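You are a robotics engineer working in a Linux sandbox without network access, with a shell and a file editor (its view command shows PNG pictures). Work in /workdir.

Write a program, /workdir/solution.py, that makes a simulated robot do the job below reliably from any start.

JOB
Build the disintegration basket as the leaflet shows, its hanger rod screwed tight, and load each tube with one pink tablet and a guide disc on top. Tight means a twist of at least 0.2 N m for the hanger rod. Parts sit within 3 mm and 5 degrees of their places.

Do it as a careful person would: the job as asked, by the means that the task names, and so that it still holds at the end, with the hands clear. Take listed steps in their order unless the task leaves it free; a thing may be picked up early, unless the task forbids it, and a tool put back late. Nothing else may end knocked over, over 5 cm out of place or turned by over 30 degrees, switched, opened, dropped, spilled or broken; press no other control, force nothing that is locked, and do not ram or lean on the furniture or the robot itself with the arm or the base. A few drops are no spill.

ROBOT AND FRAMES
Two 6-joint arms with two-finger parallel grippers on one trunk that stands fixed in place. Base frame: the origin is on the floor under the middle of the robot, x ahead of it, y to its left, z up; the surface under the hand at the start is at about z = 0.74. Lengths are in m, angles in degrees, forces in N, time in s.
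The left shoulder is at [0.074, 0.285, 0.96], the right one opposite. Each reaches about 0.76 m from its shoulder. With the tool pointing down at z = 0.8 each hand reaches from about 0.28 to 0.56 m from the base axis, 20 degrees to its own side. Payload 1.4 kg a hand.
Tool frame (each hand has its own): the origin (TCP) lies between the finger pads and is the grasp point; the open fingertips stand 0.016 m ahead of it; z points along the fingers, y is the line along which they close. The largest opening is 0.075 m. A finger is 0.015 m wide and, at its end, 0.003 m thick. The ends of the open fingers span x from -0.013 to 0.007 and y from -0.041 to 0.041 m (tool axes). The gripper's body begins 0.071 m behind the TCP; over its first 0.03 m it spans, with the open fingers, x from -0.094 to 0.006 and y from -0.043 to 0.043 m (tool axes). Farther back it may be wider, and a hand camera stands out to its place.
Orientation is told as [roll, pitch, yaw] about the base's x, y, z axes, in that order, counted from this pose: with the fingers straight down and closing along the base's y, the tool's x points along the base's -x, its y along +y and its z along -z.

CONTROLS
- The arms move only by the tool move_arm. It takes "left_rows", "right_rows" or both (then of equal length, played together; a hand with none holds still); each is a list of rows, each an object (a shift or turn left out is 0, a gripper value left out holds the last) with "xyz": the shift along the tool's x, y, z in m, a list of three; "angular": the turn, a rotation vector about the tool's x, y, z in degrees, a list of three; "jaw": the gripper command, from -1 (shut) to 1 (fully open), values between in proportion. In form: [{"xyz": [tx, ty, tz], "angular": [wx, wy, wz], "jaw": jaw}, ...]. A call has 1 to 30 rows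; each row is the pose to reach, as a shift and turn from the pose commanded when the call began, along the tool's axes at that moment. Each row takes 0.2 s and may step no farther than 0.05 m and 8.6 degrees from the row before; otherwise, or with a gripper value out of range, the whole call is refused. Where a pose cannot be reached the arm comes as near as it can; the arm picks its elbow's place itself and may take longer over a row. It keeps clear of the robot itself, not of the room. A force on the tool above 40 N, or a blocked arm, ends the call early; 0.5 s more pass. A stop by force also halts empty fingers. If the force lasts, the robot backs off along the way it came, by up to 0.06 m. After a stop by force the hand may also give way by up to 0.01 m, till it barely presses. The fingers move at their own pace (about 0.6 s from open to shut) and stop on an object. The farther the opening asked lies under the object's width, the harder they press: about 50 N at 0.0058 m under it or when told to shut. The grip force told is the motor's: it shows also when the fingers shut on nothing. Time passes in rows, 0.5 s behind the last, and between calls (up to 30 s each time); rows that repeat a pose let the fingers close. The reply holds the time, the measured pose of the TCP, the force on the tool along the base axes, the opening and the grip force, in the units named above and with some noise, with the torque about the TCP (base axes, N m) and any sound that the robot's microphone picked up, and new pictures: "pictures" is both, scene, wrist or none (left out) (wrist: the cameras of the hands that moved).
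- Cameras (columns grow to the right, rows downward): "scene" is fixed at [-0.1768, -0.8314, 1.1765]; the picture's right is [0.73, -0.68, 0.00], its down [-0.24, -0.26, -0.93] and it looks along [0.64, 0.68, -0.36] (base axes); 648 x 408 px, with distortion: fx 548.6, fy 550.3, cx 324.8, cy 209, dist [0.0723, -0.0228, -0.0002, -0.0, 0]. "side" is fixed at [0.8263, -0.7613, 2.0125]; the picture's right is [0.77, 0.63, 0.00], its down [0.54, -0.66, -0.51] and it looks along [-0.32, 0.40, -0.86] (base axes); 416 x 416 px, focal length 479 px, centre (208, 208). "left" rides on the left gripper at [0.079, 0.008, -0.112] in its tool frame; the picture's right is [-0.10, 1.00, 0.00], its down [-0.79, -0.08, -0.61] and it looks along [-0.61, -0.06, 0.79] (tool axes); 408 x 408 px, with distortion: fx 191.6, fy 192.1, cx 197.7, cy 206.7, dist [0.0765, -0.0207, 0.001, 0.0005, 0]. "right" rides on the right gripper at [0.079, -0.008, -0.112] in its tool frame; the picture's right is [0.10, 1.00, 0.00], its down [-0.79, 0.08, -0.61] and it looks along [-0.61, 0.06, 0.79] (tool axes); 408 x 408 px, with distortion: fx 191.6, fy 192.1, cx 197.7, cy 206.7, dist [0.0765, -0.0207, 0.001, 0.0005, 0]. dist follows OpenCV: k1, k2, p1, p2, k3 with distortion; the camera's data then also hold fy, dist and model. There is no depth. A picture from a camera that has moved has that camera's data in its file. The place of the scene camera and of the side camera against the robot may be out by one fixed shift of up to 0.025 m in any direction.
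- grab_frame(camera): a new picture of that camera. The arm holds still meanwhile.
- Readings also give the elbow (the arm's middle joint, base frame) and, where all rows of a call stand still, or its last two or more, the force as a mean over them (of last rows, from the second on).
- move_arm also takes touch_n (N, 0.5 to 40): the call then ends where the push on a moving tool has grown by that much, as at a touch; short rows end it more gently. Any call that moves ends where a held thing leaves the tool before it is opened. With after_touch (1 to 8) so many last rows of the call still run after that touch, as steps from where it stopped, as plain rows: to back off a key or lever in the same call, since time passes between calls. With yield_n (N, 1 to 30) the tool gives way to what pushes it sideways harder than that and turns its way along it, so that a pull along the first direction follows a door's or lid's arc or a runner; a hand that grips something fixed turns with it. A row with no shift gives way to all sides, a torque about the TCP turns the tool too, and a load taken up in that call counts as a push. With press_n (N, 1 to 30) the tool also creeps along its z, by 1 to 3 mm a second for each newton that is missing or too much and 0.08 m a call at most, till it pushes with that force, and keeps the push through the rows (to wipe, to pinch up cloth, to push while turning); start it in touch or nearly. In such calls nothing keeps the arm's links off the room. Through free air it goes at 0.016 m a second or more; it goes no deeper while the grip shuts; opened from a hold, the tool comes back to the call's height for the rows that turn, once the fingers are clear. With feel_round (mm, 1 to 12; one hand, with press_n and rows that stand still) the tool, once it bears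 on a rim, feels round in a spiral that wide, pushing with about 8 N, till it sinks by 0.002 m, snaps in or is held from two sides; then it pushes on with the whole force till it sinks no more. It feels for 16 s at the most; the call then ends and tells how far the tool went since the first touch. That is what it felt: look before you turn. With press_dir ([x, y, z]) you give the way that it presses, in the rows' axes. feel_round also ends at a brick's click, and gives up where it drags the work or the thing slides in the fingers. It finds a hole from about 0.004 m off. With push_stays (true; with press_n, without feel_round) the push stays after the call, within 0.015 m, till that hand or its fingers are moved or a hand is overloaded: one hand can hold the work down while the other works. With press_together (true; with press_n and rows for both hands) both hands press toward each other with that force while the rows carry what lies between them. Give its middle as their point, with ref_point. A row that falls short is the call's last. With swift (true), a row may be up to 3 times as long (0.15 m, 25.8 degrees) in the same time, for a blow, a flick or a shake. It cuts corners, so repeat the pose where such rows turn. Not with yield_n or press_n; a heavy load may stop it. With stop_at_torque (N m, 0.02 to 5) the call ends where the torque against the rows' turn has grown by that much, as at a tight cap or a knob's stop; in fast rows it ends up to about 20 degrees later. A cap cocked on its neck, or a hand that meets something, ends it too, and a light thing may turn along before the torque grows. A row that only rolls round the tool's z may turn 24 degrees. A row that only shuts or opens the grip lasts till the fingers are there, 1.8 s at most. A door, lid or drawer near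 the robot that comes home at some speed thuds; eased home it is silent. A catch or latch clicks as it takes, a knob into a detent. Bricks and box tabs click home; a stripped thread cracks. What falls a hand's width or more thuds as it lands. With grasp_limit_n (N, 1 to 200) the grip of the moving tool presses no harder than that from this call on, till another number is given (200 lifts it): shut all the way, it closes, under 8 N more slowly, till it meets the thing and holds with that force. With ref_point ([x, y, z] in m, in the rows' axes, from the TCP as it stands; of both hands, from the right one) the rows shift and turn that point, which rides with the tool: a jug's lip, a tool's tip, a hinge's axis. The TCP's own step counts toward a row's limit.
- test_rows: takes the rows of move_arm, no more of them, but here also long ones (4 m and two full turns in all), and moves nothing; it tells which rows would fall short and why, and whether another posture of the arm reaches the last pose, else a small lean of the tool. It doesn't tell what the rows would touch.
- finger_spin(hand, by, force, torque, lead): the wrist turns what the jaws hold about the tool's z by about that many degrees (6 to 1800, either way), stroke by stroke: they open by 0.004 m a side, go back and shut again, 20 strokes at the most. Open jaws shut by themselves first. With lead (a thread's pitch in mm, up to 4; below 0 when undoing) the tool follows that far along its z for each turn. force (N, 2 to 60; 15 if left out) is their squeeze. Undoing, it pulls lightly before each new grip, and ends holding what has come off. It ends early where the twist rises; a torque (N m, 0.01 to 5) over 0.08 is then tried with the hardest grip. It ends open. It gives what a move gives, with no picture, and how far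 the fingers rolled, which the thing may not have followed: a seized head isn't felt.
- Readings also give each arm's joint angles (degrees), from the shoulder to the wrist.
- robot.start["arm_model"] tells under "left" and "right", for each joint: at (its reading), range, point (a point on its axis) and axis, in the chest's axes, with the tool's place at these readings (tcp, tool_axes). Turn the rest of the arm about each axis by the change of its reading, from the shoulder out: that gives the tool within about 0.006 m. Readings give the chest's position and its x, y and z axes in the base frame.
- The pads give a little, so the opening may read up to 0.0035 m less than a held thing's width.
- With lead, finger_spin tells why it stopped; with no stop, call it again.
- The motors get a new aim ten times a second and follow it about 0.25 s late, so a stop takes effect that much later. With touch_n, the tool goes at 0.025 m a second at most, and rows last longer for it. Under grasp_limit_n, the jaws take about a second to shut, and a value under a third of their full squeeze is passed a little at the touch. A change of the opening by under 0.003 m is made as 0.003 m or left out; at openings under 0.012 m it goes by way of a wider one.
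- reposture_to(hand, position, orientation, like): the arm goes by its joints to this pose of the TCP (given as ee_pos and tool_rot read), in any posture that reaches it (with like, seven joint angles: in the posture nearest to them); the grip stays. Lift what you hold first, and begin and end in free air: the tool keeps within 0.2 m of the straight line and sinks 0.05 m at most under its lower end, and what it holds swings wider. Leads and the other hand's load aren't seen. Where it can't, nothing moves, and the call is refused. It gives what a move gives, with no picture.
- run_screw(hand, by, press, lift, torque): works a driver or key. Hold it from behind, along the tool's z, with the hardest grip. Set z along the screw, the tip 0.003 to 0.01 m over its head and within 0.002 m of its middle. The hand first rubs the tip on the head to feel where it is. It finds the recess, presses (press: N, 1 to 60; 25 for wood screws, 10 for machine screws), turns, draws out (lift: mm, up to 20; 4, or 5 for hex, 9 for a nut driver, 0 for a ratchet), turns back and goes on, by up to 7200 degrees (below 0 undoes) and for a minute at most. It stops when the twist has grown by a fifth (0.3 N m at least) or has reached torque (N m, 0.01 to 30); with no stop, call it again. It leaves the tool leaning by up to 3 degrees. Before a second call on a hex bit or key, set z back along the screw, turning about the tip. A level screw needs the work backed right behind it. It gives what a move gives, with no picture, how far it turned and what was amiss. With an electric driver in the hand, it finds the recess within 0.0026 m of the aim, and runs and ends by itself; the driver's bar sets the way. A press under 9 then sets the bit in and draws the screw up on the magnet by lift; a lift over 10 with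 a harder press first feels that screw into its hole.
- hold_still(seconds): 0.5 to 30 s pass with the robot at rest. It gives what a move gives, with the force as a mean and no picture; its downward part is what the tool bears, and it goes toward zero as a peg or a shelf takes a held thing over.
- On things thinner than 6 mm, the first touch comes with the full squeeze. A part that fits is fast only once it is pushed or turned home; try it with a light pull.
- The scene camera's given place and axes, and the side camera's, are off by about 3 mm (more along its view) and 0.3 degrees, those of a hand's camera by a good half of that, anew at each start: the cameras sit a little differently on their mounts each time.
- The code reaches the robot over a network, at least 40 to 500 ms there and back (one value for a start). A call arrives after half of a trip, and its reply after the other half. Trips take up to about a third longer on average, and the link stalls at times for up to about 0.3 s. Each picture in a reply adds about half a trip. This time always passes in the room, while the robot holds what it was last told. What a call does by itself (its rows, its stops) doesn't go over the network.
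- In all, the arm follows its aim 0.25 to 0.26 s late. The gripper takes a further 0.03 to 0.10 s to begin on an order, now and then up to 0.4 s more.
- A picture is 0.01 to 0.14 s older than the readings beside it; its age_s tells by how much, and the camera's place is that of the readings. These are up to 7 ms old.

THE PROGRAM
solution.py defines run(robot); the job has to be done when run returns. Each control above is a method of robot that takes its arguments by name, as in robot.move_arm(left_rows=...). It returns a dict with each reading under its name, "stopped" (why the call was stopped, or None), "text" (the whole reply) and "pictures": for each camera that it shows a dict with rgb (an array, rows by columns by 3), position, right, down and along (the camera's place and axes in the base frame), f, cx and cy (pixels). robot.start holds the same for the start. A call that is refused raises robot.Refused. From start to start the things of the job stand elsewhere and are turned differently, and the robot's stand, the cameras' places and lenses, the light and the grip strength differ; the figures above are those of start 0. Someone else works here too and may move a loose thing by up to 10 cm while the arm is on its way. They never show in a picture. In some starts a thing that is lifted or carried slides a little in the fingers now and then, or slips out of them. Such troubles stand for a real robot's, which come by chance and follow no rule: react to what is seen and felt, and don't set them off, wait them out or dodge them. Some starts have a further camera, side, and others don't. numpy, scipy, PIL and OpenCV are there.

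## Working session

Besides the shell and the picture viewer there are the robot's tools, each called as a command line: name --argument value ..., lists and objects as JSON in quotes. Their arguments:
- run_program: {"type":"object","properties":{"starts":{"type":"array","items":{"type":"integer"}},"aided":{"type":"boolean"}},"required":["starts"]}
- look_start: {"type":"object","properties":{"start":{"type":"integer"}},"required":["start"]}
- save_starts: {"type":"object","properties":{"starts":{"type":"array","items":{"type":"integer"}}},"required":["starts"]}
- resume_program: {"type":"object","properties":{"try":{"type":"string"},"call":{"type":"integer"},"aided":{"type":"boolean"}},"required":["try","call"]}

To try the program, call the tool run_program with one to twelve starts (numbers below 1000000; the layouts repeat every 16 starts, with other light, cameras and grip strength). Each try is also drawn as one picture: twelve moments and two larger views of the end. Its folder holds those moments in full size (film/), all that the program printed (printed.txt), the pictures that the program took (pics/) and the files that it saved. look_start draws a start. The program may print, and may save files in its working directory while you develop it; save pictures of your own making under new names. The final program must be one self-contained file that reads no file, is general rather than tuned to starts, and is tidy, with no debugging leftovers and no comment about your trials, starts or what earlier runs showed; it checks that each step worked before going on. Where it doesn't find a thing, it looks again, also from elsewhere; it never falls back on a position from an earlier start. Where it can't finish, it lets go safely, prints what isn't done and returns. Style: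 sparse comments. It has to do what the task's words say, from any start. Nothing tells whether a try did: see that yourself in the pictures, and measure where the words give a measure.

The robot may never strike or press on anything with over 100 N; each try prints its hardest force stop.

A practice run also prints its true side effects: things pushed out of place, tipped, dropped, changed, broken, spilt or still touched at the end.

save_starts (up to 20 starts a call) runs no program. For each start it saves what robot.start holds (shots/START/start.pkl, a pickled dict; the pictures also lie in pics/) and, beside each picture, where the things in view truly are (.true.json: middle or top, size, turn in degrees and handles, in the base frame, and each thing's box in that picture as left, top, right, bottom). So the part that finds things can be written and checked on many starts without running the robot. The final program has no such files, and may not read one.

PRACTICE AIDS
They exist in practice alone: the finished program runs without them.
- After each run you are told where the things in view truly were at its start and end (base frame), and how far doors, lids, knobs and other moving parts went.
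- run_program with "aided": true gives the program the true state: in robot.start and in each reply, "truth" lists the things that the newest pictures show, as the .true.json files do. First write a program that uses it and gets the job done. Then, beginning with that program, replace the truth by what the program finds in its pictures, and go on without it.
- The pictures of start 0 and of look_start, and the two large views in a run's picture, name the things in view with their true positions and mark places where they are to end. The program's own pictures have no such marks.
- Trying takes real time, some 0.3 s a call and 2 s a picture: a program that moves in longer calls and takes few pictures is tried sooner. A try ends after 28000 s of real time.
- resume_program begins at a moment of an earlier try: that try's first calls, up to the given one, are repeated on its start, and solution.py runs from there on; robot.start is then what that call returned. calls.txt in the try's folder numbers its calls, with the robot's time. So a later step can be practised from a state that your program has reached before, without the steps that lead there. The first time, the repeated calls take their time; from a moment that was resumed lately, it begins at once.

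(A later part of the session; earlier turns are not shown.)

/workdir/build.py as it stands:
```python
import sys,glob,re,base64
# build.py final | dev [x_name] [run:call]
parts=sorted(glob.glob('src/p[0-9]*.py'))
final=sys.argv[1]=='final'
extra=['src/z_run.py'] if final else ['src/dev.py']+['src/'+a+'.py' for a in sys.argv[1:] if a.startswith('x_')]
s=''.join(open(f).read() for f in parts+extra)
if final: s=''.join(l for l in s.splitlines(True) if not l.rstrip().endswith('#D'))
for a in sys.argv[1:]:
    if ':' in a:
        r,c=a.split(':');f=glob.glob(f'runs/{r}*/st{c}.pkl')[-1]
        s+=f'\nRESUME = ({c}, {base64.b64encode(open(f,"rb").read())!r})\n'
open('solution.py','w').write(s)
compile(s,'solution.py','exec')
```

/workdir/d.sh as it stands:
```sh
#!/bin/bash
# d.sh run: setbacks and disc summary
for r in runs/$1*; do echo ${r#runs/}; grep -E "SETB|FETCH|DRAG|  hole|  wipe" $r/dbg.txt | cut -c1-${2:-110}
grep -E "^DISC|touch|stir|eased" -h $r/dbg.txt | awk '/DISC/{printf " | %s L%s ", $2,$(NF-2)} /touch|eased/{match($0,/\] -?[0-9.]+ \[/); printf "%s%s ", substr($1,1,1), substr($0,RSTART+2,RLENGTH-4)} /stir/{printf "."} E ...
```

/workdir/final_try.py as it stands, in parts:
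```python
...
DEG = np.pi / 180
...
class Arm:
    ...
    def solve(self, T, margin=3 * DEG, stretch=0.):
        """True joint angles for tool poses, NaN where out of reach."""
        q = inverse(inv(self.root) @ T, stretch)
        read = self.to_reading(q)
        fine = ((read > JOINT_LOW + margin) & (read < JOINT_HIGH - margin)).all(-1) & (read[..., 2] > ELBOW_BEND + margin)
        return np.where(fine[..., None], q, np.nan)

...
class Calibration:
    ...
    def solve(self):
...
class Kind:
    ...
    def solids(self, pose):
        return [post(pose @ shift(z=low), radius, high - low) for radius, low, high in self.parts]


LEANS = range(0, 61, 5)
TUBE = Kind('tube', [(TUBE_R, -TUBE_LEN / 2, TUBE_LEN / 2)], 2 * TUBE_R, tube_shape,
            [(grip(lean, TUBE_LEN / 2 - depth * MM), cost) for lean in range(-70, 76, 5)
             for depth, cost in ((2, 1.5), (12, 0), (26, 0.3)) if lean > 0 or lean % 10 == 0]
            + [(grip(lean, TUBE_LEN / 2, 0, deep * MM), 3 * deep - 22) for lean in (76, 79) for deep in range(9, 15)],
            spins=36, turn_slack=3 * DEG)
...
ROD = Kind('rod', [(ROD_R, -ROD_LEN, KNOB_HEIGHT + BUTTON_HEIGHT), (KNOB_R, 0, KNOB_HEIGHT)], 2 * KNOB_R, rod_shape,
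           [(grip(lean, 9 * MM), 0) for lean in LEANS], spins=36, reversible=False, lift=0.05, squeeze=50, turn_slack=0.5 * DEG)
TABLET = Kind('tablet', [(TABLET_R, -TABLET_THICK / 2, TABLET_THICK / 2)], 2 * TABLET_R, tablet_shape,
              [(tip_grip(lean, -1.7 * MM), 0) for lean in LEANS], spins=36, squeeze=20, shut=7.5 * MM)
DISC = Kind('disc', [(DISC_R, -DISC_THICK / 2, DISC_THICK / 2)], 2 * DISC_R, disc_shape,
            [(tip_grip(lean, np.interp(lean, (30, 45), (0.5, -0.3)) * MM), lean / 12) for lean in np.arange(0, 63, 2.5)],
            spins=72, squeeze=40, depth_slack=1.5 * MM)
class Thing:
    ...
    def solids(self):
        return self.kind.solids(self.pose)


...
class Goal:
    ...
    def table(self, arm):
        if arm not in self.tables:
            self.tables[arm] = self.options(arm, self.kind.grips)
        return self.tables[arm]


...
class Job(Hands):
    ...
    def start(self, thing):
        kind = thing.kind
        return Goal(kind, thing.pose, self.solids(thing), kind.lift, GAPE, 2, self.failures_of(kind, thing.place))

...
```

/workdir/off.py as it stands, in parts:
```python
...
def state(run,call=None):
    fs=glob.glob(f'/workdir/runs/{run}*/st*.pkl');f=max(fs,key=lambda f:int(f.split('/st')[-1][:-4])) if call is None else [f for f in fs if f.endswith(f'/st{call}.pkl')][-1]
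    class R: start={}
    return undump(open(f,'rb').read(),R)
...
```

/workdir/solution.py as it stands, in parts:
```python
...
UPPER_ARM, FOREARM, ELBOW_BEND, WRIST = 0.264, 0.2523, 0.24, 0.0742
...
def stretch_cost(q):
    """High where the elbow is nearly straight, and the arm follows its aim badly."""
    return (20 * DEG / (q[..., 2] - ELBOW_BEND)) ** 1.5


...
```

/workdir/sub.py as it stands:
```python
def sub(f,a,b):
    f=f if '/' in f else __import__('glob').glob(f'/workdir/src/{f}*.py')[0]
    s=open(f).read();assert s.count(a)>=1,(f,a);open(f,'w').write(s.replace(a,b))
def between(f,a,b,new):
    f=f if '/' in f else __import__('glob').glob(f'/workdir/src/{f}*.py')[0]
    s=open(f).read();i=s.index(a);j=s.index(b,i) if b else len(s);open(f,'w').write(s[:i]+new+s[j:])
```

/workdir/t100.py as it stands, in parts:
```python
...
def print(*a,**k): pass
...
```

run_program --starts '[150,151,152,153]'

```text
start 150: the program ran to its end; ended at 1939 s after 941 calls; force stops 0; side effects: none; picture: runs/056_start150/film.png
truly, at the start (base frame, m): basket tube middle [0.451, 0.358, 0.753], turned 89.0 degrees; pink test tablet middle [0.427, 0.129, 0.743], turned -91.0 degrees; guide disc middle [0.504, -0.096, 0.759], turned -94.0 degrees; basket tube middle [0.625, 0.009, 0.779], turned 22.0 degrees; pink test tablet middle [0.384, 0.062, 0.743], turned -110.0 degrees; guide disc middle [0.501, -0.142, 0.759], turned -94.0 degrees; basket tube middle [0.339, 0.164, 0.779], turned 57.0 degrees; pink test tablet middle [0.377, -0.276, 0.743], turned -142.0 degrees; guide disc middle [0.498, -0.188, 0.759], turned -94.0 degrees; basket tube middle [0.355, 0.396, 0.779], turned -162.0 degrees; pink test tablet middle [0.405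, -0.404, 0.743], turned 0.0 degrees; guide disc middle [0.495, -0.234, 0.759], turned -94.0 degrees; basket tube middle [0.63, 0.073, 0.779], turned 125.0 degrees; pink test tablet middle [0.56, -0.322, 0.743], turned -118.0 degrees; guide disc middle [0.492, -0.28, 0.759], turned -94.0 degrees; basket tube middle [0.497, 0.164, 0.779], turned -167.0 degrees
truly, at the end (base frame, m): basket tube middle [0.473, 0.056, 0.799], turned -37.0 degrees; guide disc middle [0.473, 0.057, 0.771], turned -80.0 degrees; basket tube middle [0.473, 0.025, 0.799], turned 42.0 degrees; guide disc middle [0.5, 0.071, 0.771], turned -118.0 degrees; basket tube middle [0.526, 0.025, 0.799], turned 66.0 degrees; pink test tablet middle [0.473, 0.026, 0.763], turned -111.0 degrees; guide disc middle [0.527, 0.025, 0.771], turned -52.0 degrees; basket tube middle [0.526, 0.055, 0.799], turned 147.0 degrees; pink test tablet middle [0.528, 0.055, 0.763], turned 40.0 degrees; guide disc middle [0.526, 0.056, 0.771], turned -69.0 degrees; basket tube middle [0.501, 0.071, 0.799], turned 114.0 degrees; pink test tablet middle [0.499, 0.009, 0.763], turned -109.0 degrees; guide disc middle [0.473, 0.026, 0.771], turned -67.0 degrees; basket tube middle [0.5, 0.01, 0.799], turned 171.0 degrees; pink test tablet middle [0.502, 0.074, 0.763], turned 164.0 degrees; guide disc middle [0.5, 0.01, 0.771], turned -8.0 degrees
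The basket is built and loaded.

start 151: the program ran to its end; ended at 1866 s after 877 calls; force stops 0; side effects: none; picture: runs/056_start151/film.png
truly, at the start (base frame, m): basket tube middle [0.382, 0.165, 0.779], turned -8.0 degrees; pink test tablet middle [0.372, 0.054, 0.743], turned -127.0 degrees; guide disc middle [0.44, -0.005, 0.759], turned -90.0 degrees; basket tube middle [0.587, 0.359, 0.787], turned -6.0 degrees; pink test tablet middle [0.575, 0.016, 0.743], turned -107.0 degrees; guide disc middle [0.44, -0.051, 0.759], turned -90.0 degrees; basket tube middle [0.394, 0.424, 0.779], turned -63.0 degrees; pink test tablet middle [0.299, -0.045, 0.743], turned 2.0 degrees; guide disc middle [0.44, -0.097, 0.759], turned -90.0 degrees; basket tube middle [0.421, 0.571, 0.779], turned -144.0 degrees; pink test tablet middle [0.334, -0.277, 0.743], turned 118.0 degrees; guide disc middle [0.44, -0.143, 0.759], turned -90.0 degrees; basket tube middle [0.615, 0.119, 0.779], turned 140.0 degrees; pink test tablet middle [0.621, -0.196, 0.743], turned 103.0 degrees; guide disc middle [0.44, -0.189, 0.759], turned -90.0 degrees; basket tube middle [0.31, 0.06, 0.779], turned 175.0 degrees
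truly, at the end (base frame, m): basket tube middle [0.473, 0.156, 0.799], turned -9.0 degrees; pink test tablet middle [0.53, 0.155, 0.763], turned -77.0 degrees; guide disc middle [0.473, 0.156, 0.771], turned -85.0 degrees; basket tube middle [0.5, 0.109, 0.799], turned -8.0 degrees; guide disc middle [0.473, 0.126, 0.771], turned -39.0 degrees; basket tube middle [0.527, 0.156, 0.799], turned -105.0 degrees; pink test tablet middle [0.528, 0.124, 0.763], turned 20.0 degrees; guide disc middle [0.5, 0.17, 0.771], turned -139.0 degrees; basket tube middle [0.473, 0.125, 0.799], turned 106.0 degrees; guide disc middle [0.527, 0.125, 0.771], turned -70.0 degrees; basket tube middle [0.501, 0.171, 0.799], turned 180.0 degrees; pink test tablet middle [0.472, 0.124, 0.763], turned 123.0 degrees; guide disc middle [0.501, 0.11, 0.771], turned -120.0 degrees; basket tube middle [0.527, 0.124, 0.799], turned 134.0 degrees; pink test tablet middle [0.501, 0.111, 0.763], turned 69.0 degrees; guide disc middle [0.527, 0.156, 0.771], turned 14.0 degrees
The basket is built and loaded.

start 152: the program ran to its end; ended at 1936 s after 950 calls; force stops 0; side effects: none; picture: runs/056_start152/film.png
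truly, at the start (base frame, m): basket tube middle [0.602, 0.023, 0.779], turned 87.0 degrees; pink test tablet middle [0.603, -0.041, 0.743], turned -116.0 degrees; guide disc middle [0.42, -0.179, 0.759], turned -77.0 degrees; basket tube middle [0.536, 0.042, 0.779], turned 55.0 degrees; pink test tablet middle [0.409, 0.082, 0.743], turned -153.0 degrees; guide disc middle [0.43, -0.224, 0.759], turned -77.0 degrees; basket tube middle [0.359, -0.061, 0.779], turned -124.0 degrees; pink test tablet middle [0.418, -0.011, 0.743], turned 31.0 degrees; guide disc middle [0.441, -0.268, 0.759], turned -77.0 degrees; basket tube middle [0.346, 0.042, 0.779], turned -104.0 degrees; pink test tablet middle [0.323, -0.323, 0.743], turned -47.0 degrees; guide disc middle [0.451, -0.313, 0.759], turned -77.0 degrees; basket tube middle [0.35, -0.009, 0.779], turned -104.0 degrees; pink test tablet middle [0.593, -0.436, 0.743], turned 33.0 degrees; guide disc middle [0.462, -0.358, 0.759], turned -77.0 degrees; basket tube middle [0.634, 0.107, 0.779], turned 22.0 degrees
truly, at the end (base frame, m): basket tube middle [0.473, -0.044, 0.799], turned 86.0 degrees; guide disc middle [0.473, -0.044, 0.771], turned -39.0 degrees; basket tube middle [0.5, -0.091, 0.799], turned 55.0 degrees; guide disc middle [0.499, -0.091, 0.771], turned -136.0 degrees; basket tube middle [0.526, -0.076, 0.799], turned -135.0 degrees; guide disc middle [0.473, -0.076, 0.771], turned -54.0 degrees; basket tube middle [0.5, -0.03, 0.799], turned -95.0 degrees; pink test tablet middle [0.526, -0.077, 0.763], turned -26.0 degrees; guide disc middle [0.5, -0.03, 0.771], turned 48.0 degrees; basket tube middle [0.526, -0.045, 0.799], turned -73.0 degrees; pink test tablet middle [0.5, -0.03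, 0.763], turned 121.0 degrees; guide disc middle [0.526, -0.076, 0.771], turned -64.0 degrees; basket tube middle [0.473, -0.076, 0.799], turned -18.0 degrees; pink test tablet middle [0.527, -0.045, 0.763], turned -106.0 degrees; guide disc middle [0.526, -0.046, 0.771], turned -31.0 degrees; top plate middle [0.499, -0.061, 0.845], turned -150.0 degrees
The basket is built and loaded.

start 153: the program ran to its end; ended at 1922 s after 949 calls; force stops 2, the hardest at 40 N; side effects: none; picture: runs/056_start153/film.png
truly, at the start (base frame, m): basket tube middle [0.419, 0.123, 0.779], turned 101.0 degrees; pink test tablet middle [0.303, -0.277, 0.743], turned 72.0 degrees; guide disc middle [0.436, -0.283, 0.759], turned -89.0 degrees; basket tube middle [0.373, -0.188, 0.779], turned -53.0 degrees; pink test tablet middle [0.494, -0.293, 0.743], turned -146.0 degrees; guide disc middle [0.437, -0.329, 0.759], turned -89.0 degrees; basket tube middle [0.597, 0.009, 0.779], turned 98.0 degrees; pink test tablet middle [0.48, -0.008, 0.743], turned -21.0 degrees; guide disc middle [0.438, -0.375, 0.759], turned -89.0 degrees; basket tube middle [0.522, 0.294, 0.753], turned -178.0 degrees; pink test tablet middle [0.466, -0.226, 0.743], turned 147.0 degrees; guide disc middle [0.439, -0.421, 0.759], turned -89.0 degrees; basket tube middle [0.653, 0.287, 0.779], turned -169.0 degrees; pink test tablet middle [0.721, -0.394, 0.743], turned 79.0 degrees; guide disc middle [0.44, -0.467, 0.759], turned -89.0 degrees; basket tube middle [0.542, 0.001, 0.779], turned 15.0 degrees
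truly, at the end (base frame, m): basket tube middle [0.527, -0.096, 0.799], turned 125.0 degrees; guide disc middle [0.499, -0.141, 0.771], turned -150.0 degrees; basket tube middle [0.527, -0.126, 0.799], turned -55.0 degrees; pink test tablet middle [0.528, -0.126, 0.763], turned -156.0 degrees; guide disc middle [0.472, -0.127, 0.771], turned -48.0 degrees; basket tube middle [0.474, -0.095, 0.799], turned 107.0 degrees; guide disc middle [0.501, -0.08, 0.771], turned 44.0 degrees; basket tube middle [0.5, -0.141, 0.799], turned -106.0 degrees; guide disc middle [0.527, -0.126, 0.771], turned -60.0 degrees; basket tube middle [0.473, -0.126, 0.799], turned 123.0 degrees; pink test tablet middle [0.474, -0.122, 0.763], turned 120.0 degrees; guide disc middle [0.474, -0.095, 0.771], turned -95.0 degrees; basket tube middle [0.501, -0.08, 0.799], turned 14.0 degrees; guide disc middle [0.528, -0.096, 0.771], turned -54.0 degrees; top plate middle [0.5, -0.111, 0.845], turned 149.0 degrees; hanger rod middle [0.5, -0.111, 0.83], turned -91.0 degrees
The basket is built and loaded.
```

```bash
cd /workdir; cat > t124.py <<'E'
import glob,re,numpy as np
rows=[]
for f in sorted(glob.glob('runs/04[2-9]*/dbg.txt')+glob.glob('runs/05*/dbg.txt')):
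    for step in open(f).read().split('DUMP'):
        m=re.search(r'^(TUBE|TOP PLATE|ROD|TABLET|DISC|FETCH \w+) .*?\[(.*?)\] \(\'(\w+)\', ([\d.]+),(?: \w+,)? (\d+), (\d+)\)',step,re.M)
        if not m: continue
        pre=step[m.end():].split('  sight')[0]
        g=re.findall(r'  go \w+ .*\[(.*?)\]\n',pre)
        if not g: continue
        q=[float(x) for x in g[-1].replace('-',' -').split()]
        pick=step[m.end():].split('  width')[0]
        gl=[[float(x) for x in l.replace('-',' -').split()] for l in re.findall(r'glide \[(.*?)\]',pick)]
        F=[max(map(abs,eval(l))) for l in re.findall(r'glide .*\] \S+ (\[.*?\])',pick)]
        sb=re.search(r'SETBACK (.{25})',step)
        rows.append((q[2],f.split('/')[1],m[1],np.round([float(x) for x in m[2].split()]).astype(int)[:2].tolist(),m[4],m[5],len(gl),max(F,default=0),sb and sb[1]))
rows.sort(key=lambda r:r[0])
for lo,hi in((0,26),(26,32),(32,38),(38,46),(46,60),(60,200)):
    r=[x for x in rows if lo<=x[0]<hi];print(lo,hi,len(r),'setbacks',sum(bool(x[-1]) for x in r),'glides',np.mean([x[6] for x in r]).round(1),'F',np.quantile([x[7] for x in r],[.5,.9]).round())
for r in rows:
    if r[0]<34: print(*r)
E
python t124.py 2>&1 | cut -c1-130
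```

```text
0 26 3 setbacks 0 glides 10.3 F [11. 12.]
26 32 17 setbacks 8 glides 7.6 F [ 8. 17.]
32 38 23 setbacks 6 glides 9.0 F [12. 15.]
38 46 39 setbacks 7 glides 8.2 F [ 8. 13.]
46 60 57 setbacks 2 glides 7.6 F [ 7. 11.]
60 200 496 setbacks 25 glides 7.9 F [3. 7.]
23.0 053_start149 FETCH tablet [714, -256] 14.4 42 12 11.1 None
25.0 049_start125 FETCH tablet [687, 42] 15.1 46 10 12.7 None
25.0 053_start149 TUBE [708, 23] 25.3 32 9 7.0 None
26.0 050_start133 FETCH tube [708, 23] 12.3 32 9 3.9 None
27.0 049_start125 DISC [487, -180] 15.4 38 7 8.8 None
27.0 050_start127 FETCH tube [826, 275] 19.4 81 8 10.9 the tube was missed call 
27.0 052_start127 TUBE [827, 275] 29.8 79 0 0 the tube is not where it 
28.0 053_start143 TUBE [825, 275] 19.3 79 0 0 the tube is not where it 
29.0 053_start143 TUBE [825, 274] 20.3 79 9 6.4 the left arm was stopped:
30.0 042_start101 FETCH tube [740, 158] 14.1 44 3 4.1 the tube is not where it 
30.0 042_start101 FETCH tablet [714, -256] 11.0 42 10 18.0 None
30.0 052_start127 TUBE [825, 275] 29.3 79 8 6.1 the tube is not in its pl
30.0 053_start143 TUBE [734, -151] 9.0 50 7 3.8 None
31.0 043_start116 TABLET [454, -275] 10.5 50 11 13.7 None
31.0 049_start125 TABLET [645, -5] 9.0 40 9 12.1 None
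31.0 049_start125 TABLET [674, 93] 14.0 50 10 3.1 None
31.0 050_start132 TABLET [452, -275] 10.4 50 9 13.9 None
31.0 050_start133 FETCH tube [738, 157] 13.6 44 3 15.8 the tube is not where it 
31.0 050_start135 DISC [457, -113] 13.4 30 14 7.6 None
31.0 053_start137 TABLET [710, -394] 7.2 40 12 36.9 the right arm was stopped
32.0 050_start135 DISC [457, -114] 12.1 27 0 0 the disc is not where it 
33.0 042_start101 FETCH tube [709, 22] 12.7 33 9 13.3 None
33.0 044_start121 TABLET [710, -394] 7.1 40 11 13.9 the tablet was missed cal
```

```bash
cd /workdir; cat > t125.py <<'E'
from off import *
job=state('053_start137',605)
th=[t for t in job.loose if t.kind is TABLET][0];st=job.start(th);arm=job.arms[1]
c,tools=st.table(arm);q=arm.solve(tools)/DEG
seat=job.seat(TABLET,job.empty[TABLET][0],job.solids());cs=seat.table(arm)[0]
for l,a,b,e in zip(LEANS,c,cs,q): print(l,round(a,1),round(b,1),e.round())
E
python t125.py; grep -h -E "^TABLET" -A22 runs/044_start121/dbg.txt | grep -A22 "^TABLET.*710" | head -26 | cut -c1-140; grep -n -A12 "^def sag" src/p*.py
```

```text
0 inf 3.8 [nan nan nan nan nan nan]
5 inf 3.9 [nan nan nan nan nan nan]
10 inf 3.9 [nan nan nan nan nan nan]
15 inf 4.0 [nan nan nan nan nan nan]
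20 inf 4.0 [nan nan nan nan nan nan]
25 inf 4.2 [nan nan nan nan nan nan]
30 inf 2.6 [nan nan nan nan nan nan]
35 inf 2.7 [nan nan nan nan nan nan]
40 4.2 3.0 [-8. 79. 34. 27.  1.  2.]
45 4.0 3.4 [-8. 72. 52. 12.  1.  2.]
50 4.7 3.9 [-8. 68. 62.  0.  1.  2.]
55 inf 4.4 [-10.  66.  70. -10.  -8.  -6.]
60 inf 5.0 [-10.  66.  76. -21.  -9.  -5.]
src/p1_base.py:157:def sag(q):
src/p1_base.py-158-    """How far the shoulder and the wrist give under the arm's own weight."""
src/p1_base.py-159-    dip = q[..., 1:4].sum(-1)
src/p1_base.py-160-    out = np.zeros(np.shape(q))
src/p1_base.py-161-    out[..., 1] = (0.2 + 0.35 * np.sin(q[..., 1])) * DEG
src/p1_base.py-162-    out[..., 3] = 0.55 * np.sin(dip) * DEG
src/p1_base.py-163-    out[..., 4] = 0.34 * np.cos(dip) * np.sin(q[..., 4]) * DEG
src/p1_base.py-164-    return out
src/p1_base.py-165-
src/p1_base.py-166-
src/p1_base.py-167-def finger_points():
src/p1_base.py-168-    """Surface points of one finger; y counts outward from its pad."""
src/p1_base.py-169-    points = []
```

```bash
cd /workdir; cp solution.py final_056.py; cat > e.py <<'E'
from sub import *
sub('p6',"return (20 * DEG / (q[..., 2] - ELBOW_BEND)) ** 1.5","return (29 * DEG / (q[..., 2] - ELBOW_BEND)) ** 1.5")
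E
python e.py; python t125.py | sed -n 9,11p; python build.py dev
```

```text
40 5.1 3.1 [-8. 79. 34. 27.  1.  2.]
45 4.3 3.5 [-8. 72. 52. 12.  1.  2.]
50 4.9 4.0 [-8. 68. 62.  0.  1.  2.]
```

run_program --starts '[154,155,156,157,158,159,160,161]' --aided true

```text
start 154: the program ran to its end; ended at 2031 s after 965 calls; force stops 0; side effects: none; picture: runs/057_start154/film.png
truly, at the start (base frame, m): basket tube middle [0.501, 0.215, 0.787], turned 9.0 degrees; pink test tablet middle [0.24, -0.292, 0.743], turned -34.0 degrees; guide disc middle [0.357, -0.151, 0.759], turned -84.0 degrees; basket tube middle [0.502, 0.365, 0.779], turned 149.0 degrees; pink test tablet middle [0.315, -0.142, 0.749], turned 140.0 degrees; guide disc middle [0.362, -0.197, 0.759], turned -84.0 degrees; basket tube middle [0.313, 0.371, 0.779], turned 2.0 degrees; pink test tablet middle [0.48, -0.266, 0.743], turned -11.0 degrees; guide disc middle [0.366, -0.243, 0.759], turned -84.0 degrees; basket tube middle [0.25, -0.022, 0.779], turned -115.0 degrees; pink test tablet middle [0.387, -0.098, 0.743], turned 169.0 degrees; guide disc middle [0.371, -0.288, 0.759], turned -84.0 degrees; basket tube middle [0.324, -0.009, 0.779], turned 10.0 degrees; pink test tablet middle [0.454, -0.389, 0.743], turned 43.0 degrees; guide disc middle [0.376, -0.334, 0.759], turned -84.0 degrees; basket tube middle [0.301, 0.076, 0.779], turned 173.0 degrees
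truly, at the end (base frame, m): basket tube middle [0.449, -0.041, 0.799], turned 29.0 degrees; pink test tablet middle [0.451, -0.041, 0.763], turned -175.0 degrees; guide disc middle [0.423, 0.005, 0.771], turned -81.0 degrees; basket tube middle [0.45, 0.021, 0.799], turned 109.0 degrees; pink test tablet middle [0.45, 0.022, 0.763], turned 178.0 degrees; guide disc middle [0.45, 0.021, 0.771], turned -115.0 degrees; basket tube middle [0.423, -0.025, 0.799], turned -95.0 degrees; pink test tablet middle [0.422, -0.025, 0.763], turned 19.0 degrees; guide disc middle [0.423, -0.025, 0.771], turned -82.0 degrees; basket tube middle [0.423, 0.005, 0.799], turned -165.0 degrees; guide disc middle [0.449, -0.041, 0.771], turned -146.0 degrees; basket tube middle [0.477, -0.026, 0.799], turned 38.0 degrees; pink test tablet middle [0.478, 0.006, 0.763], turned 82.0 degrees; guide disc middle [0.477, 0.005, 0.771], turned -45.0 degrees; basket tube middle [0.477, 0.005, 0.799], turned -180.0 degrees; pink test tablet middle [0.423, 0.006, 0.763], turned -52.0 degrees
undone []

start 155: the program ran to its end; ended at 1957 s after 962 calls; force stops 0; side effects: none; picture: runs/057_start155/film.png
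truly, at the start (base frame, m): basket tube middle [0.617, 0.264, 0.779], turned -51.0 degrees; pink test tablet middle [0.47, -0.287, 0.743], turned -146.0 degrees; guide disc middle [0.38, -0.237, 0.759], turned -83.0 degrees; basket tube middle [0.617, 0.018, 0.779], turned 155.0 degrees; pink test tablet middle [0.64, -0.048, 0.743], turned 170.0 degrees; guide disc middle [0.386, -0.283, 0.759], turned -83.0 degrees; basket tube middle [0.334, -0.024, 0.779], turned 90.0 degrees; pink test tablet middle [0.479, -0.401, 0.743], turned 19.0 degrees; guide disc middle [0.391, -0.329, 0.759], turned -83.0 degrees; basket tube middle [0.404, 0.044, 0.779], turned -82.0 degrees; pink test tablet middle [0.393, -0.095, 0.743], turned 155.0 degrees; guide disc middle [0.396, -0.375, 0.759], turned -83.0 degrees; basket tube middle [0.535, 0.05, 0.779], turned -64.0 degrees; pink test tablet middle [0.451, -0.146, 0.743], turned -105.0 degrees; guide disc middle [0.401, -0.42, 0.759], turned -83.0 degrees; basket tube middle [0.47, 0.04, 0.779], turned -76.0 degrees
truly, at the end (base frame, m): basket tube middle [0.473, -0.075, 0.799], turned -132.0 degrees; pink test tablet middle [0.528, -0.044, 0.763], turned -116.0 degrees; guide disc middle [0.5, -0.09, 0.771], turned -161.0 degrees; basket tube middle [0.5, -0.091, 0.799], turned 114.0 degrees; guide disc middle [0.473, -0.045, 0.771], turned -94.0 degrees; basket tube middle [0.526, -0.075, 0.799], turned 78.0 degrees; pink test tablet middle [0.5, -0.03, 0.763], turned 110.0 degrees; guide disc middle [0.473, -0.076, 0.771], turned -43.0 degrees; basket tube middle [0.526, -0.045, 0.799], turned -43.0 degrees; guide disc middle [0.526, -0.044, 0.771], turned -40.0 degrees; basket tube middle [0.473, -0.044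, 0.799], turned -76.0 degrees; pink test tablet middle [0.499, -0.092, 0.763], turned -109.0 degrees; guide disc middle [0.527, -0.076, 0.771], turned -52.0 degrees; basket tube middle [0.5, -0.029, 0.799], turned -77.0 degrees; guide disc middle [0.499, -0.029, 0.771], turned -11.0 degrees; top plate middle [0.5, -0.06, 0.845], turned -90.0 degrees
undone []

start 156: the program ran to its end; ended at 1832 s after 832 calls; force stops 0; side effects: none; picture: runs/057_start156/film.png
truly, at the start (base frame, m): basket tube middle [0.545, 0.225, 0.753], turned 174.0 degrees; pink test tablet middle [0.56, -0.064, 0.743], turned -121.0 degrees; guide disc middle [0.43, -0.283, 0.759], turned -87.0 degrees; basket tube middle [0.298, -0.114, 0.779], turned -154.0 degrees; pink test tablet middle [0.336, -0.183, 0.743], turned -15.0 degrees; guide disc middle [0.433, -0.329, 0.759], turned -87.0 degrees; basket tube middle [0.329, -0.04, 0.779], turned 74.0 degrees; pink test tablet middle [0.272, -0.041, 0.743], turned 34.0 degrees; guide disc middle [0.435, -0.375, 0.759], turned -87.0 degrees; basket tube middle [0.26, 0.008, 0.779], turned 50.0 degrees; pink test tablet middle [0.287, -0.453, 0.743], turned -162.0 degrees; guide disc middle [0.438, -0.421, 0.759], turned -87.0 degrees; basket tube middle [0.54, 0.033, 0.787], turned 106.0 degrees; pink test tablet middle [0.499, -0.22, 0.743], turned 111.0 degrees; guide disc middle [0.44, -0.467, 0.759], turned -87.0 degrees; basket tube middle [0.373, 0.05, 0.779], turned 139.0 degrees
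truly, at the end (base frame, m): basket tube middle [0.45, -0.141, 0.799], turned 124.0 degrees; pink test tablet middle [0.421, -0.096, 0.763], turned -101.0 degrees; guide disc middle [0.45, -0.141, 0.771], turned -142.0 degrees; basket tube middle [0.477, -0.094, 0.799], turned -123.0 degrees; guide disc middle [0.423, -0.126, 0.771], turned -42.0 degrees; basket tube middle [0.477, -0.125, 0.799], turned 55.0 degrees; guide disc middle [0.477, -0.125, 0.771], turned -73.0 degrees; basket tube middle [0.423, -0.094, 0.799], turned 4.0 degrees; pink test tablet middle [0.449, -0.078, 0.763], turned -39.0 degrees; guide disc middle [0.45, -0.08, 0.771], turned 53.0 degrees; basket tube middle [0.423, -0.126, 0.799], turned 153.0 degrees; guide disc middle [0.476, -0.094, 0.771], turned 7.0 degrees; basket tube middle [0.451, -0.08, 0.799], turned 150.0 degrees; pink test tablet middle [0.451, -0.14, 0.763], turned -22.0 degrees; guide disc middle [0.423, -0.095, 0.771], turned -74.0 degrees; top plate middle [0.45, -0.11, 0.845], turned -30.0 degrees
undone []

start 157: the program ran to its end; ended at 2462 s after 1044 calls; force stops 0; side effects: none; picture: runs/057_start157/film.png
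truly, at the start (base frame, m): basket tube middle [0.471, 0.216, 0.753], turned 108.0 degrees; guide disc middle [0.508, -0.092, 0.759], turned -108.0 degrees; basket tube middle [0.419, 0.148, 0.753], turned 90.0 degrees; pink test tablet middle [0.678, 0.042, 0.743], turned -140.0 degrees; guide disc middle [0.494, -0.136, 0.759], turned -108.0 degrees; basket tube middle [0.708, 0.458, 0.779], turned 160.0 degrees; pink test tablet middle [0.385, 0.016, 0.743], turned -55.0 degrees; guide disc middle [0.479, -0.18, 0.759], turned -108.0 degrees; basket tube middle [0.426, 0.233, 0.779], turned 99.0 degrees; pink test tablet middle [0.437, 0.096, 0.743], turned -103.0 degrees; guide disc middle [0.465, -0.224, 0.759], turned -108.0 degrees; basket tube middle [0.384, 0.069, 0.779], turned -24.0 degrees; pink test tablet middle [0.666, 0.093, 0.743], turned 16.0 degrees; guide disc middle [0.451, -0.267, 0.759], turned -108.0 degrees; basket tube middle [0.621, 0.494, 0.779], turned 52.0 degrees; pink test tablet middle [0.637, -0.005, 0.743], turned -175.0 degrees
truly, at the end (base frame, m): basket tube middle [0.551, 0.121, 0.799], turned -45.0 degrees; guide disc middle [0.524, 0.105, 0.771], turned -97.0 degrees; basket tube middle [0.55, 0.059, 0.799], turned -15.0 degrees; guide disc middle [0.551, 0.121, 0.771], turned -114.0 degrees; basket tube middle [0.524, 0.075, 0.799], turned 81.0 degrees; guide disc middle [0.551, 0.06, 0.771], turned -39.0 degrees; basket tube middle [0.577, 0.106, 0.799], turned 89.0 degrees; guide disc middle [0.577, 0.074, 0.771], turned -65.0 degrees; basket tube middle [0.577, 0.075, 0.799], turned -53.0 degrees; guide disc middle [0.524, 0.074, 0.771], turned -98.0 degrees; basket tube middle [0.523, 0.106, 0.799], turned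 21.0 degrees; guide disc middle [0.577, 0.106, 0.771], turned -103.0 degrees; top plate middle [0.55, 0.09, 0.845], turned 149.0 degrees; hanger rod middle [0.55, 0.09, 0.829], turned 147.0 degrees; collection cup middle [0.4, 0.626, 0.746], turned -90.0 degrees; tablet board middle [0.444, -0.192, 0.747], turned -108.0 degrees
undone []

start 158: the program ran to its end; ended at 2220 s after 1084 calls; force stops 0; side effects: none; picture: runs/057_start158/film.png
truly, at the start (base frame, m): basket tube middle [0.409, 0.181, 0.779], turned -45.0 degrees; pink test tablet middle [0.36, -0.208, 0.749], turned 13.0 degrees; guide disc middle [0.39, -0.105, 0.759], turned -90.0 degrees; basket tube middle [0.551, 0.348, 0.787], turned -178.0 degrees; pink test tablet middle [0.275, -0.219, 0.743], turned -122.0 degrees; guide disc middle [0.39, -0.151, 0.759], turned -90.0 degrees; basket tube middle [0.318, -0.014, 0.779], turned 173.0 degrees; pink test tablet middle [0.466, -0.149, 0.743], turned 11.0 degrees; guide disc middle [0.39, -0.197, 0.759], turned -90.0 degrees; basket tube middle [0.552, 0.069, 0.779], turned -96.0 degrees; pink test tablet middle [0.265, 0.021, 0.743], turned 25.0 degrees; guide disc middle [0.39, -0.243, 0.759], turned -90.0 degrees; basket tube middle [0.563, -0.012, 0.779], turned 78.0 degrees; pink test tablet middle [0.486, -0.287, 0.743], turned 74.0 degrees; guide disc middle [0.39, -0.289, 0.759], turned -90.0 degrees; basket tube middle [0.555, 0.183, 0.779], turned 156.0 degrees
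truly, at the end (base frame, m): basket tube middle [0.477, 0.055, 0.799], turned -56.0 degrees; pink test tablet middle [0.479, 0.054, 0.763], turned 20.0 degrees; guide disc middle [0.423, 0.056, 0.771], turned -68.0 degrees; basket tube middle [0.423, 0.024, 0.799], turned 139.0 degrees; pink test tablet middle [0.426, 0.054, 0.763], turned -83.0 degrees; guide disc middle [0.451, 0.07, 0.771], turned -124.0 degrees; basket tube middle [0.477, 0.024, 0.799], turned -157.0 degrees; pink test tablet middle [0.453, 0.008, 0.763], turned 1.0 degrees; guide disc middle [0.477, 0.024, 0.771], turned -71.0 degrees; basket tube middle [0.423, 0.055, 0.799], turned -87.0 degrees; guide disc middle [0.478, 0.055, 0.771], turned -71.0 degrees; basket tube middle [0.45, 0.009, 0.799], turned 77.0 degrees; pink test tablet middle [0.426, 0.026, 0.763], turned 101.0 degrees; guide disc middle [0.423, 0.025, 0.771], turned -66.0 degrees; basket tube middle [0.45, 0.07, 0.799], turned 135.0 degrees; pink test tablet middle [0.451, 0.072, 0.763], turned -148.0 degrees
undone []

start 159: the program did not end by itself; ended at 2455 s after 1102 calls; force stops 0; side effects: none; picture: runs/057_start159/film.png
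truly, at the start (base frame, m): basket tube middle [0.64, 0.039, 0.779], turned 164.0 degrees; pink test tablet middle [0.452, -0.039, 0.743], turned 4.0 degrees; guide disc middle [0.414, -0.096, 0.759], turned -112.0 degrees; basket tube middle [0.675, 0.292, 0.779], turned 69.0 degrees; pink test tablet middle [0.282, -0.083, 0.743], turned 73.0 degrees; guide disc middle [0.397, -0.138, 0.759], turned -112.0 degrees; basket tube middle [0.728, -0.148, 0.779], turned 127.0 degrees; pink test tablet middle [0.567, -0.164, 0.743], turned -163.0 degrees; guide disc middle [0.379, -0.181, 0.759], turned -112.0 degrees; basket tube middle [0.815, 0.278, 0.779], turned 57.0 degrees; pink test tablet middle [0.353, 0.005, 0.743], turned -47.0 degrees; guide disc middle [0.362, -0.224, 0.759], turned -112.0 degrees; basket tube middle [0.57, 0.107, 0.779], turned 54.0 degrees; pink test tablet middle [0.322, -0.108, 0.749], turned -7.0 degrees; guide disc middle [0.345, -0.266, 0.759], turned -112.0 degrees; basket tube middle [0.586, 0.219, 0.779], turned -37.0 degrees
truly, at the end (base frame, m): basket tube middle [0.564, -0.035, 0.799], turned 130.0 degrees; pink test tablet middle [0.603, -0.07, 0.763], turned -9.0 degrees; guide disc middle [0.602, -0.072, 0.771], turned -130.0 degrees; basket tube middle [0.573, -0.065, 0.799], turned 35.0 degrees; pink test tablet middle [0.564, -0.033, 0.763], turned 8.0 degrees; guide disc middle [0.565, -0.035, 0.771], turned -160.0 degrees; basket tube middle [0.602, -0.072, 0.799], turned 120.0 degrees; pink test tablet middle [0.587, -0.01, 0.763], turned -158.0 degrees; guide disc middle [0.572, -0.064, 0.771], turned -79.0 degrees; basket tube middle [0.586, -0.012, 0.799], turned 89.0 degrees; pink test tablet middle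 [0.57, -0.063, 0.763], turned -55.0 degrees; guide disc middle [0.362, -0.224, 0.759], turned -112.0 degrees; basket tube middle [0.624, -0.051, 0.799], turned 39.0 degrees; guide disc middle [0.345, -0.266, 0.759], turned -112.0 degrees; basket tube middle [0.616, -0.02, 0.799], turned -72.0 degrees; pink test tablet middle [0.619, -0.021, 0.763], turned -120.0 degrees

start 160: the program ran to its end; ended at 1853 s after 957 calls; force stops 0; side effects: none; picture: runs/057_start160/film.png
truly, at the start (base frame, m): basket tube middle [0.68, 0.086, 0.779], turned 146.0 degrees; guide disc middle [0.542, -0.288, 0.759], turned -98.0 degrees; basket tube middle [0.439, -0.025, 0.779], turned 42.0 degrees; pink test tablet middle [0.368, -0.539, 0.743], turned -32.0 degrees; guide disc middle [0.536, -0.334, 0.759], turned -98.0 degrees; basket tube middle [0.34, -0.152, 0.779], turned 23.0 degrees; pink test tablet middle [0.504, -0.211, 0.743], turned -119.0 degrees; guide disc middle [0.529, -0.379, 0.759], turned -98.0 degrees; basket tube middle [0.628, 0.224, 0.779], turned -88.0 degrees; pink test tablet middle [0.573, -0.21, 0.743], turned 88.0 degrees; guide disc middle [0.523, -0.425, 0.759], turned -98.0 degrees; basket tube middle [0.448, 0.175, 0.753], turned -107.0 degrees; pink test tablet middle [0.404, -0.155, 0.743], turned 12.0 degrees; guide disc middle [0.517, -0.47, 0.759], turned -98.0 degrees; basket tube middle [0.554, 0.061, 0.787], turned 120.0 degrees; pink test tablet middle [0.652, -0.202, 0.743], turned 77.0 degrees
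truly, at the end (base frame, m): basket tube middle [0.549, -0.079, 0.799], turned 155.0 degrees; pink test tablet middle [0.578, -0.122, 0.763], turned -70.0 degrees; guide disc middle [0.549, -0.141, 0.771], turned -9.0 degrees; basket tube middle [0.576, -0.094, 0.799], turned 61.0 degrees; guide disc middle [0.523, -0.125, 0.771], turned -69.0 degrees; basket tube middle [0.576, -0.125, 0.799], turned 12.0 degrees; pink test tablet middle [0.551, -0.141, 0.763], turned -138.0 degrees; guide disc middle [0.522, -0.095, 0.771], turned -111.0 degrees; basket tube middle [0.522, -0.094, 0.799], turned -147.0 degrees; pink test tablet middle [0.524, -0.093, 0.763], turned 106.0 degrees; guide disc middle [0.576, -0.094, 0.771], turned -52.0 degrees; basket tube middle [0.549, -0.141, 0.799], turned 131.0 degrees; guide disc middle [0.577, -0.125, 0.771], turned -98.0 degrees; basket tube middle [0.523, -0.125, 0.799], turned 99.0 degrees; guide disc middle [0.549, -0.079, 0.776], turned -31.0 degrees; top plate middle [0.55, -0.11, 0.845], turned -30.0 degrees
undone ['a disc that may not lie flat on its tablet']

start 161: the program ran to its end; ended at 1505 s after 778 calls; force stops 0; side effects: none; picture: runs/057_start161/film.png
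truly, at the start (base frame, m): basket tube middle [0.637, 0.297, 0.779], turned 123.0 degrees; pink test tablet middle [0.325, 0.004, 0.743], turned 130.0 degrees; guide disc middle [0.389, -0.171, 0.759], turned -77.0 degrees; basket tube middle [0.428, 0.116, 0.779], turned 140.0 degrees; pink test tablet middle [0.528, -0.242, 0.743], turned 159.0 degrees; guide disc middle [0.399, -0.216, 0.759], turned -77.0 degrees; basket tube middle [0.596, -0.061, 0.779], turned 158.0 degrees; pink test tablet middle [0.503, -0.126, 0.743], turned 41.0 degrees; guide disc middle [0.41, -0.261, 0.759], turned -77.0 degrees; basket tube middle [0.52, 0.389, 0.779], turned 62.0 degrees; pink test tablet middle [0.373, -0.252, 0.749], turned -6.0 degrees; guide disc middle [0.42, -0.306, 0.759], turned -77.0 degrees; basket tube middle [0.276, 0.033, 0.779], turned -45.0 degrees; pink test tablet middle [0.266, -0.331, 0.743], turned -142.0 degrees; guide disc middle [0.43, -0.351, 0.759], turned -77.0 degrees; basket tube middle [0.5, 0.103, 0.779], turned -65.0 degrees
truly, at the end (base frame, m): basket tube middle [0.423, -0.026, 0.799], turned 64.0 degrees; guide disc middle [0.424, 0.006, 0.771], turned -31.0 degrees; basket tube middle [0.477, 0.005, 0.799], turned 130.0 degrees; guide disc middle [0.451, -0.041, 0.771], turned -143.0 degrees; basket tube middle [0.424, 0.006, 0.799], turned 167.0 degrees; guide disc middle [0.423, -0.025, 0.771], turned -60.0 degrees; basket tube middle [0.45, 0.021, 0.799], turned 22.0 degrees; pink test tablet middle [0.477, 0.006, 0.763], turned 16.0 degrees; guide disc middle [0.477, -0.025, 0.771], turned -69.0 degrees; basket tube middle [0.477, -0.025, 0.799], turned -47.0 degrees; pink test tablet middle [0.422, 0.002, 0.763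], turned 62.0 degrees; guide disc middle [0.476, 0.005, 0.771], turned -27.0 degrees; basket tube middle [0.45, -0.041, 0.799], turned -64.0 degrees; pink test tablet middle [0.451, -0.041, 0.763], turned -1.0 degrees; guide disc middle [0.451, 0.02, 0.771], turned 4.0 degrees; top plate middle [0.45, -0.01, 0.845], turned 150.0 degrees
undone []
```

```bash
cd /workdir; ./d.sh 057 | cut -c1-150 | grep -v "^DRAG\|None call"; echo; tail -5 runs/057_start159/printed.txt | cut -c1-300; tail -8 runs/057_start159/dbg.txt | cut -c1-200; tail -3 runs/057_start159/calls.txt; ls -la runs/057_start159 | head -12; grep -E "^DISC|DOWN|wipe|eased|ASKEW" runs/057_start160/dbg.txt | awk '/^DISC/{p=1} p' | cut -c1-130
```

```text
057_start154
 | 2 L30) t3.4 ..e0.1  | 1 L30) t3.7 ..e-0.6  | 3 L0) t4.3 ..e0.3  | 0 L30) t6.3 ...e-0.9  | 5 L23) t5.4 ..e0.4  | 4 L15) t3.8 ..e0.2 
057_start155
  wipe jog [-1.88 -1.5  -8.02] [2.3, -0.1, 1.2]
  wipe jog [1.54 1.13 0.44] [4.9, 1.5, 1.0]
  wipe jog [ -3.42  -2.15 -12.37] [1.4, -0.3, 0.7]
  wipe jog [ 0.61  0.04 -5.23] [0.7, -0.4, 0.4]
 | 2 L30) t3.4 ..e-0.1  | 3 L0) t2.8 ..e0.1  | 1 L30) t4.5 ..e-0.2  | 5 L23) t3.3 ...e0.3  | 4 L15) t1.5 ..e0.0  | 0 L18) t4.1 .....e1.4 
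057_start156
SETBACK the right arm was stopped: stopped in row 5 (right hand): the held thing left the tool; the commanded 
 | 3 L0) t2.1 ..e-0.4  | 2 L30) t3.6 ..e-0.6  | 4 L0) t2.7 ..e-0.4  | 0 L0) t3.2 ..e-1.0  | 5 L0) t4.4 ....e0.4  | 1 L30) t4.5 ..e-0.4 
057_start157
FETCH tablet [686.97  42.42 743.02] ('left', 17.5, 46, 47) call 57
FETCH tube [739.71 474.57 754.77] ('left', 11.2, 48, 48) call 282
SETBACK the tube is not where it was call 284
  wipe [ 2.73 -0.7   0.11] [ 0.7  -0.72 -0.  ] [-4.6, 1.6, 2.5]
  wipe [-1.7  -1.07 -8.2 ] [ 0.48 -0.88 -0.  ] [-4.2, 3.0, 0.9]
  wipe [ 6.51 -2.93 -4.42] [ 0.6 -0.8 -0. ] [-3.7, 2.0, 0.4]
 | 1 L32) t3.8 ..e-0.6  | 2 L32) t0.8 ..e1.0  | 0 L32) t0.3 ..e-1.1  | 3 L0)  | 4 L30) t3.4 ..e-0.4  | 3 L0)  | 3 L30) t4.6 ....e-0.5  | 5 L0)  | 5 L3
057_start158
 | 2 L30) t4.2 ..e-0.1  | 1 L30) t4.1 ..e-0.7  | 3 L0) t3.7 .....e0.7  | 0 L30) t4.6 ..e-1.4  | 5 L25) t4.2 ..e0.0  | 4 L28) t5.1 ..e-1.1 
057_start159
SETBACK the tube is not where it was call 154
SETBACK the tube has turned in the fingers call 323
FETCH disc [ 332.8  -309.76  758.93] ('right', 4.1, 1, 1) call 1081
 | 3 L30) t6.4 ......t4.2 ...e-0.0  | 2 L32) t4.1 ....e1.9  | 4 L32) t3.6 .....e2.0  | 0 LNone  | 0 LNone 
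057_start160
  wipe [-2.53  5.9  -4.96] [-0.17  0.99 -0.  ] [-2.8, -2.6, 0.6]
  wipe jog [ -0.81  -1.38 -16.08] [0.2, 1.5, 1.0]
  wipe jog [ -1.65  -1.46 -13.38] [-1.0, -0.1, 0.6]
  wipe jog [ 0.31 -0.24 -2.68] [0.4, 0.4, 1.7]
  wipe jog [ 1.17  0.16 -4.93] [0.4, 0.4, 0.9]
  wipe jog [ -1.46  -1.92 -16.52] [3.4, 0.8, 1.3]
  wipe jog [ 4.21 -5.89 -3.83] [2.7, 0.7, 1.6]
 | 2 L30) t6.4 ......t4.2 ..e-0.4  | 1 L30) t3.1 ..e-0.8  | 3 L30) t4.6 ....e0.0  | 5 L25) t6.1 .....e0.7  | 4 L23) t2.9 ...e1.9  | 0 L23) t3.6 .....e
057_start161
 | 3 L0) t3.7 ..e0.5  | 2 L28) t2.3 ..e0.3  | 1 L30) t2.3 ...e-0.9  | 4 L13) t1.8 ..e0.4  | 5 L20) t3.5 ..e0.6  | 0 L15) t5.2 ...e0.6 

   glide [ 1.82 -0.53  2.12 -0.09 -0.22 -0.13] lead [-0.27 -0.86 -1.66  0.    0.    0.  ] 0.0 [-0.6, 1.2, 0.9] 
   glide [ 0.28 -0.44  0.89 -0.09 -0.11 -0.05] lead [-1.63 -0.46 -3.25  0.    0.    0.  ] 0.02 [0.0, -0.9, 1.0] 
   glide [-0.34 -0.31  0.57 -0.09 -0.11 -0.13] lead [-1.69  1.22 -3.92  0.    0.    0.  ] 0.2 [0.8, 0.1, 1.4] 
  load 0.25 [-0.06 -0.02 -0.07] [ 0.1   0.79 -0.  ]
   glide [ 0.37 -0.49 -0.36 -0.25 -0.11 -0.23] lead [-1.43  1.45 -4.34  0.    0.    0.  ] 0.3 [-0.5, -0.8, 1.0] 
   glide [-2.27  0.7  -4.79  0.13  0.56 -0.37] lead [-0.98  1.44 -2.27  0.    0.    0.  ] 0.27 [0.4, -0.6, -1.6] 
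DUMP 1102
DISC 0 [ 368.01 -224.6   758.9 ] None call 1102
1100 2450.8 s move_arm
1101 2452.7 s move_arm
1102 2454.5 s move_arm
total 2212
drwxr-xr-x   4 agent agent    4096 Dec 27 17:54 .
drwxr-xr-x 128 agent agent    4096 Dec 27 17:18 ..
-rw-r--r--   1 agent agent   24036 Jan  1  1970 calls.txt
-rw-r--r--   1 agent agent  116328 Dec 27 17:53 dbg.txt
drwxr-xr-x   2 agent agent    4096 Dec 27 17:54 film
-rw-r--r--   1 agent agent 1325209 Jan  1  1970 film.png
drwxr-xr-x   2 agent agent   20480 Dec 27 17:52 pics
-rw-r--r--   1 agent agent       0 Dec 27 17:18 printed.txt
-rw-r--r--   1 agent agent  118722 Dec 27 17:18 solution.py
-rw-r--r--   1 agent agent   21543 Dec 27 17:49 st1006.pkl
-rw-r--r--   1 agent agent   21321 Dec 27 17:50 st1039.pkl
DISC 2 [ 530.42 -336.58  758.99] ('right', 6.8, True, 30, 30) call 638
  eased [-1.15 -0.49 -5.76] -0.4 [(523, -125, 840, 7)]
  ASKEW -0.0 7
  DOWN 2 0.03 0.45 0.01 41 [-0.06  1.33 94.55] [('e disc', 0.771, 0), ('tablet', 0.763, 0)]
DISC 1 [ 523.86 -382.64  758.85] ('right', 7.8, True, 30, 30) call 693
  eased [ 0.95 -1.37 -5.47] -0.8 [(523, -94, 840, 1)]
  ASKEW -0.0 9
  DOWN 1 -0.01 0.27 0.03 35 [  1.16   1.76 168.93] [('e disc', 0.771, 0), ('tablet', 0.763, 0)]
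DISC 3 [ 536.93 -291.22  758.95] ('right', 8.7, True, 30, 30) call 723
  eased [-0.42 -1.67 -5.04] 0.0 [(550, -141, 840, 1)]
  ASKEW 0.0 11
  DOWN 3 0.04 0.28 0.01 26 [  0.38   2.98 130.08] [('e disc', 0.771, 0), ('tablet', 0.763, 0)]
DISC 5 [ 516.87 -428.02  758.88] ('right', 9.6, True, 25, 25) call 756
  eased [-3.41 -1.66 -4.91] 0.7 [(576, -95, 841, 6)]
  ASKEW -0.0 10
  DOWN 5 0.03 0.41 0.02 34 [ -0.86   1.84 122.39] [('e disc', 0.771, 0)]
DISC 4 [ 510.49 -473.75  758.79] ('right', 10.6, True, 23, 23) call 789
  eased [-0.86  0.86 -2.71] 1.9 [(577, -125, 844, 0)]
  ASKEW 0.0 12
  DOWN 4 0.05 0.45 0.01 51 [ 1.11  1.88 87.98] [('tablet', 0.763, 0), ('e disc', 0.771, 0)]
DISC 0 [ 503.88 -519.51  758.82] ('right', 11.1, True, 23, 23) call 820
  eased [-1.54  0.45 -5.23] 0.6 []
  ASKEW -0.0 86
  DOWN 0 0.06 0.01 0.58 13 [-0.54  3.16 99.26] [('tablet', 0.763, 0)]
  wipe [-2.53  5.9  -4.96] [-0.17  0.99 -0.  ] [-2.8, -2.6, 0.6]
  ASKEW 0.1 60
  DOWN 0 0.03 0.06 0.06 37 [ -0.64   2.09 103.08] [('tablet', 0.763, 0)]
  ASKEW 0.06 60
  DOWN 0 0.04 0.15 0.02 36 [-0.62  1.65 94.68] [('tablet', 0.763, 0)]
  wipe jog [ -0.81  -1.38 -16.08] [0.2, 1.5, 1.0]
  ASKEW 0.12 58
  DOWN 0 0.03 0.03 0.01 43 [  0.03   2.6  105.9 ] [('tablet', 0.763, 0)]
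  wipe jog [ -1.65  -1.46 -13.38] [-1.0, -0.1, 0.6]
  ASKEW 0.18 56
  DOWN 0 0.03 0.04 0.01 37 [ -0.64   2.9  103.39] [('tablet', 0.763, 0)]
  wipe jog [ 0.31 -0.24 -2.68] [0.4, 0.4, 1.7]
  ASKEW 0.08 57
  DOWN 0 0.03 0.14 0.01 40 [ -0.06   2.59 104.86] [('tablet', 0.763, 0)]
  wipe jog [ 1.17  0.16 -4.93] [0.4, 0.4, 0.9]
  ASKEW 0.2 55
  DOWN 0 0.03 0.03 0.01 37 [ -0.35   2.7  104.81] [('tablet', 0.763, 0)]
  wipe jog [ -1.46  -1.92 -16.52] [3.4, 0.8, 1.3]
  ASKEW 0.22 50
  DOWN 0 0.03 0.01 0.01 38 [  0.03   2.49 105.18] [('tablet', 0.763, 0)]
  wipe jog [ 4.21 -5.89 -3.83] [2.7, 0.7, 1.6]
  ASKEW 0.24 45
  DOWN 0 0.03 0.01 0.02 39 [ -0.06   2.19 103.99] [('tablet', 0.763, 0)]
```

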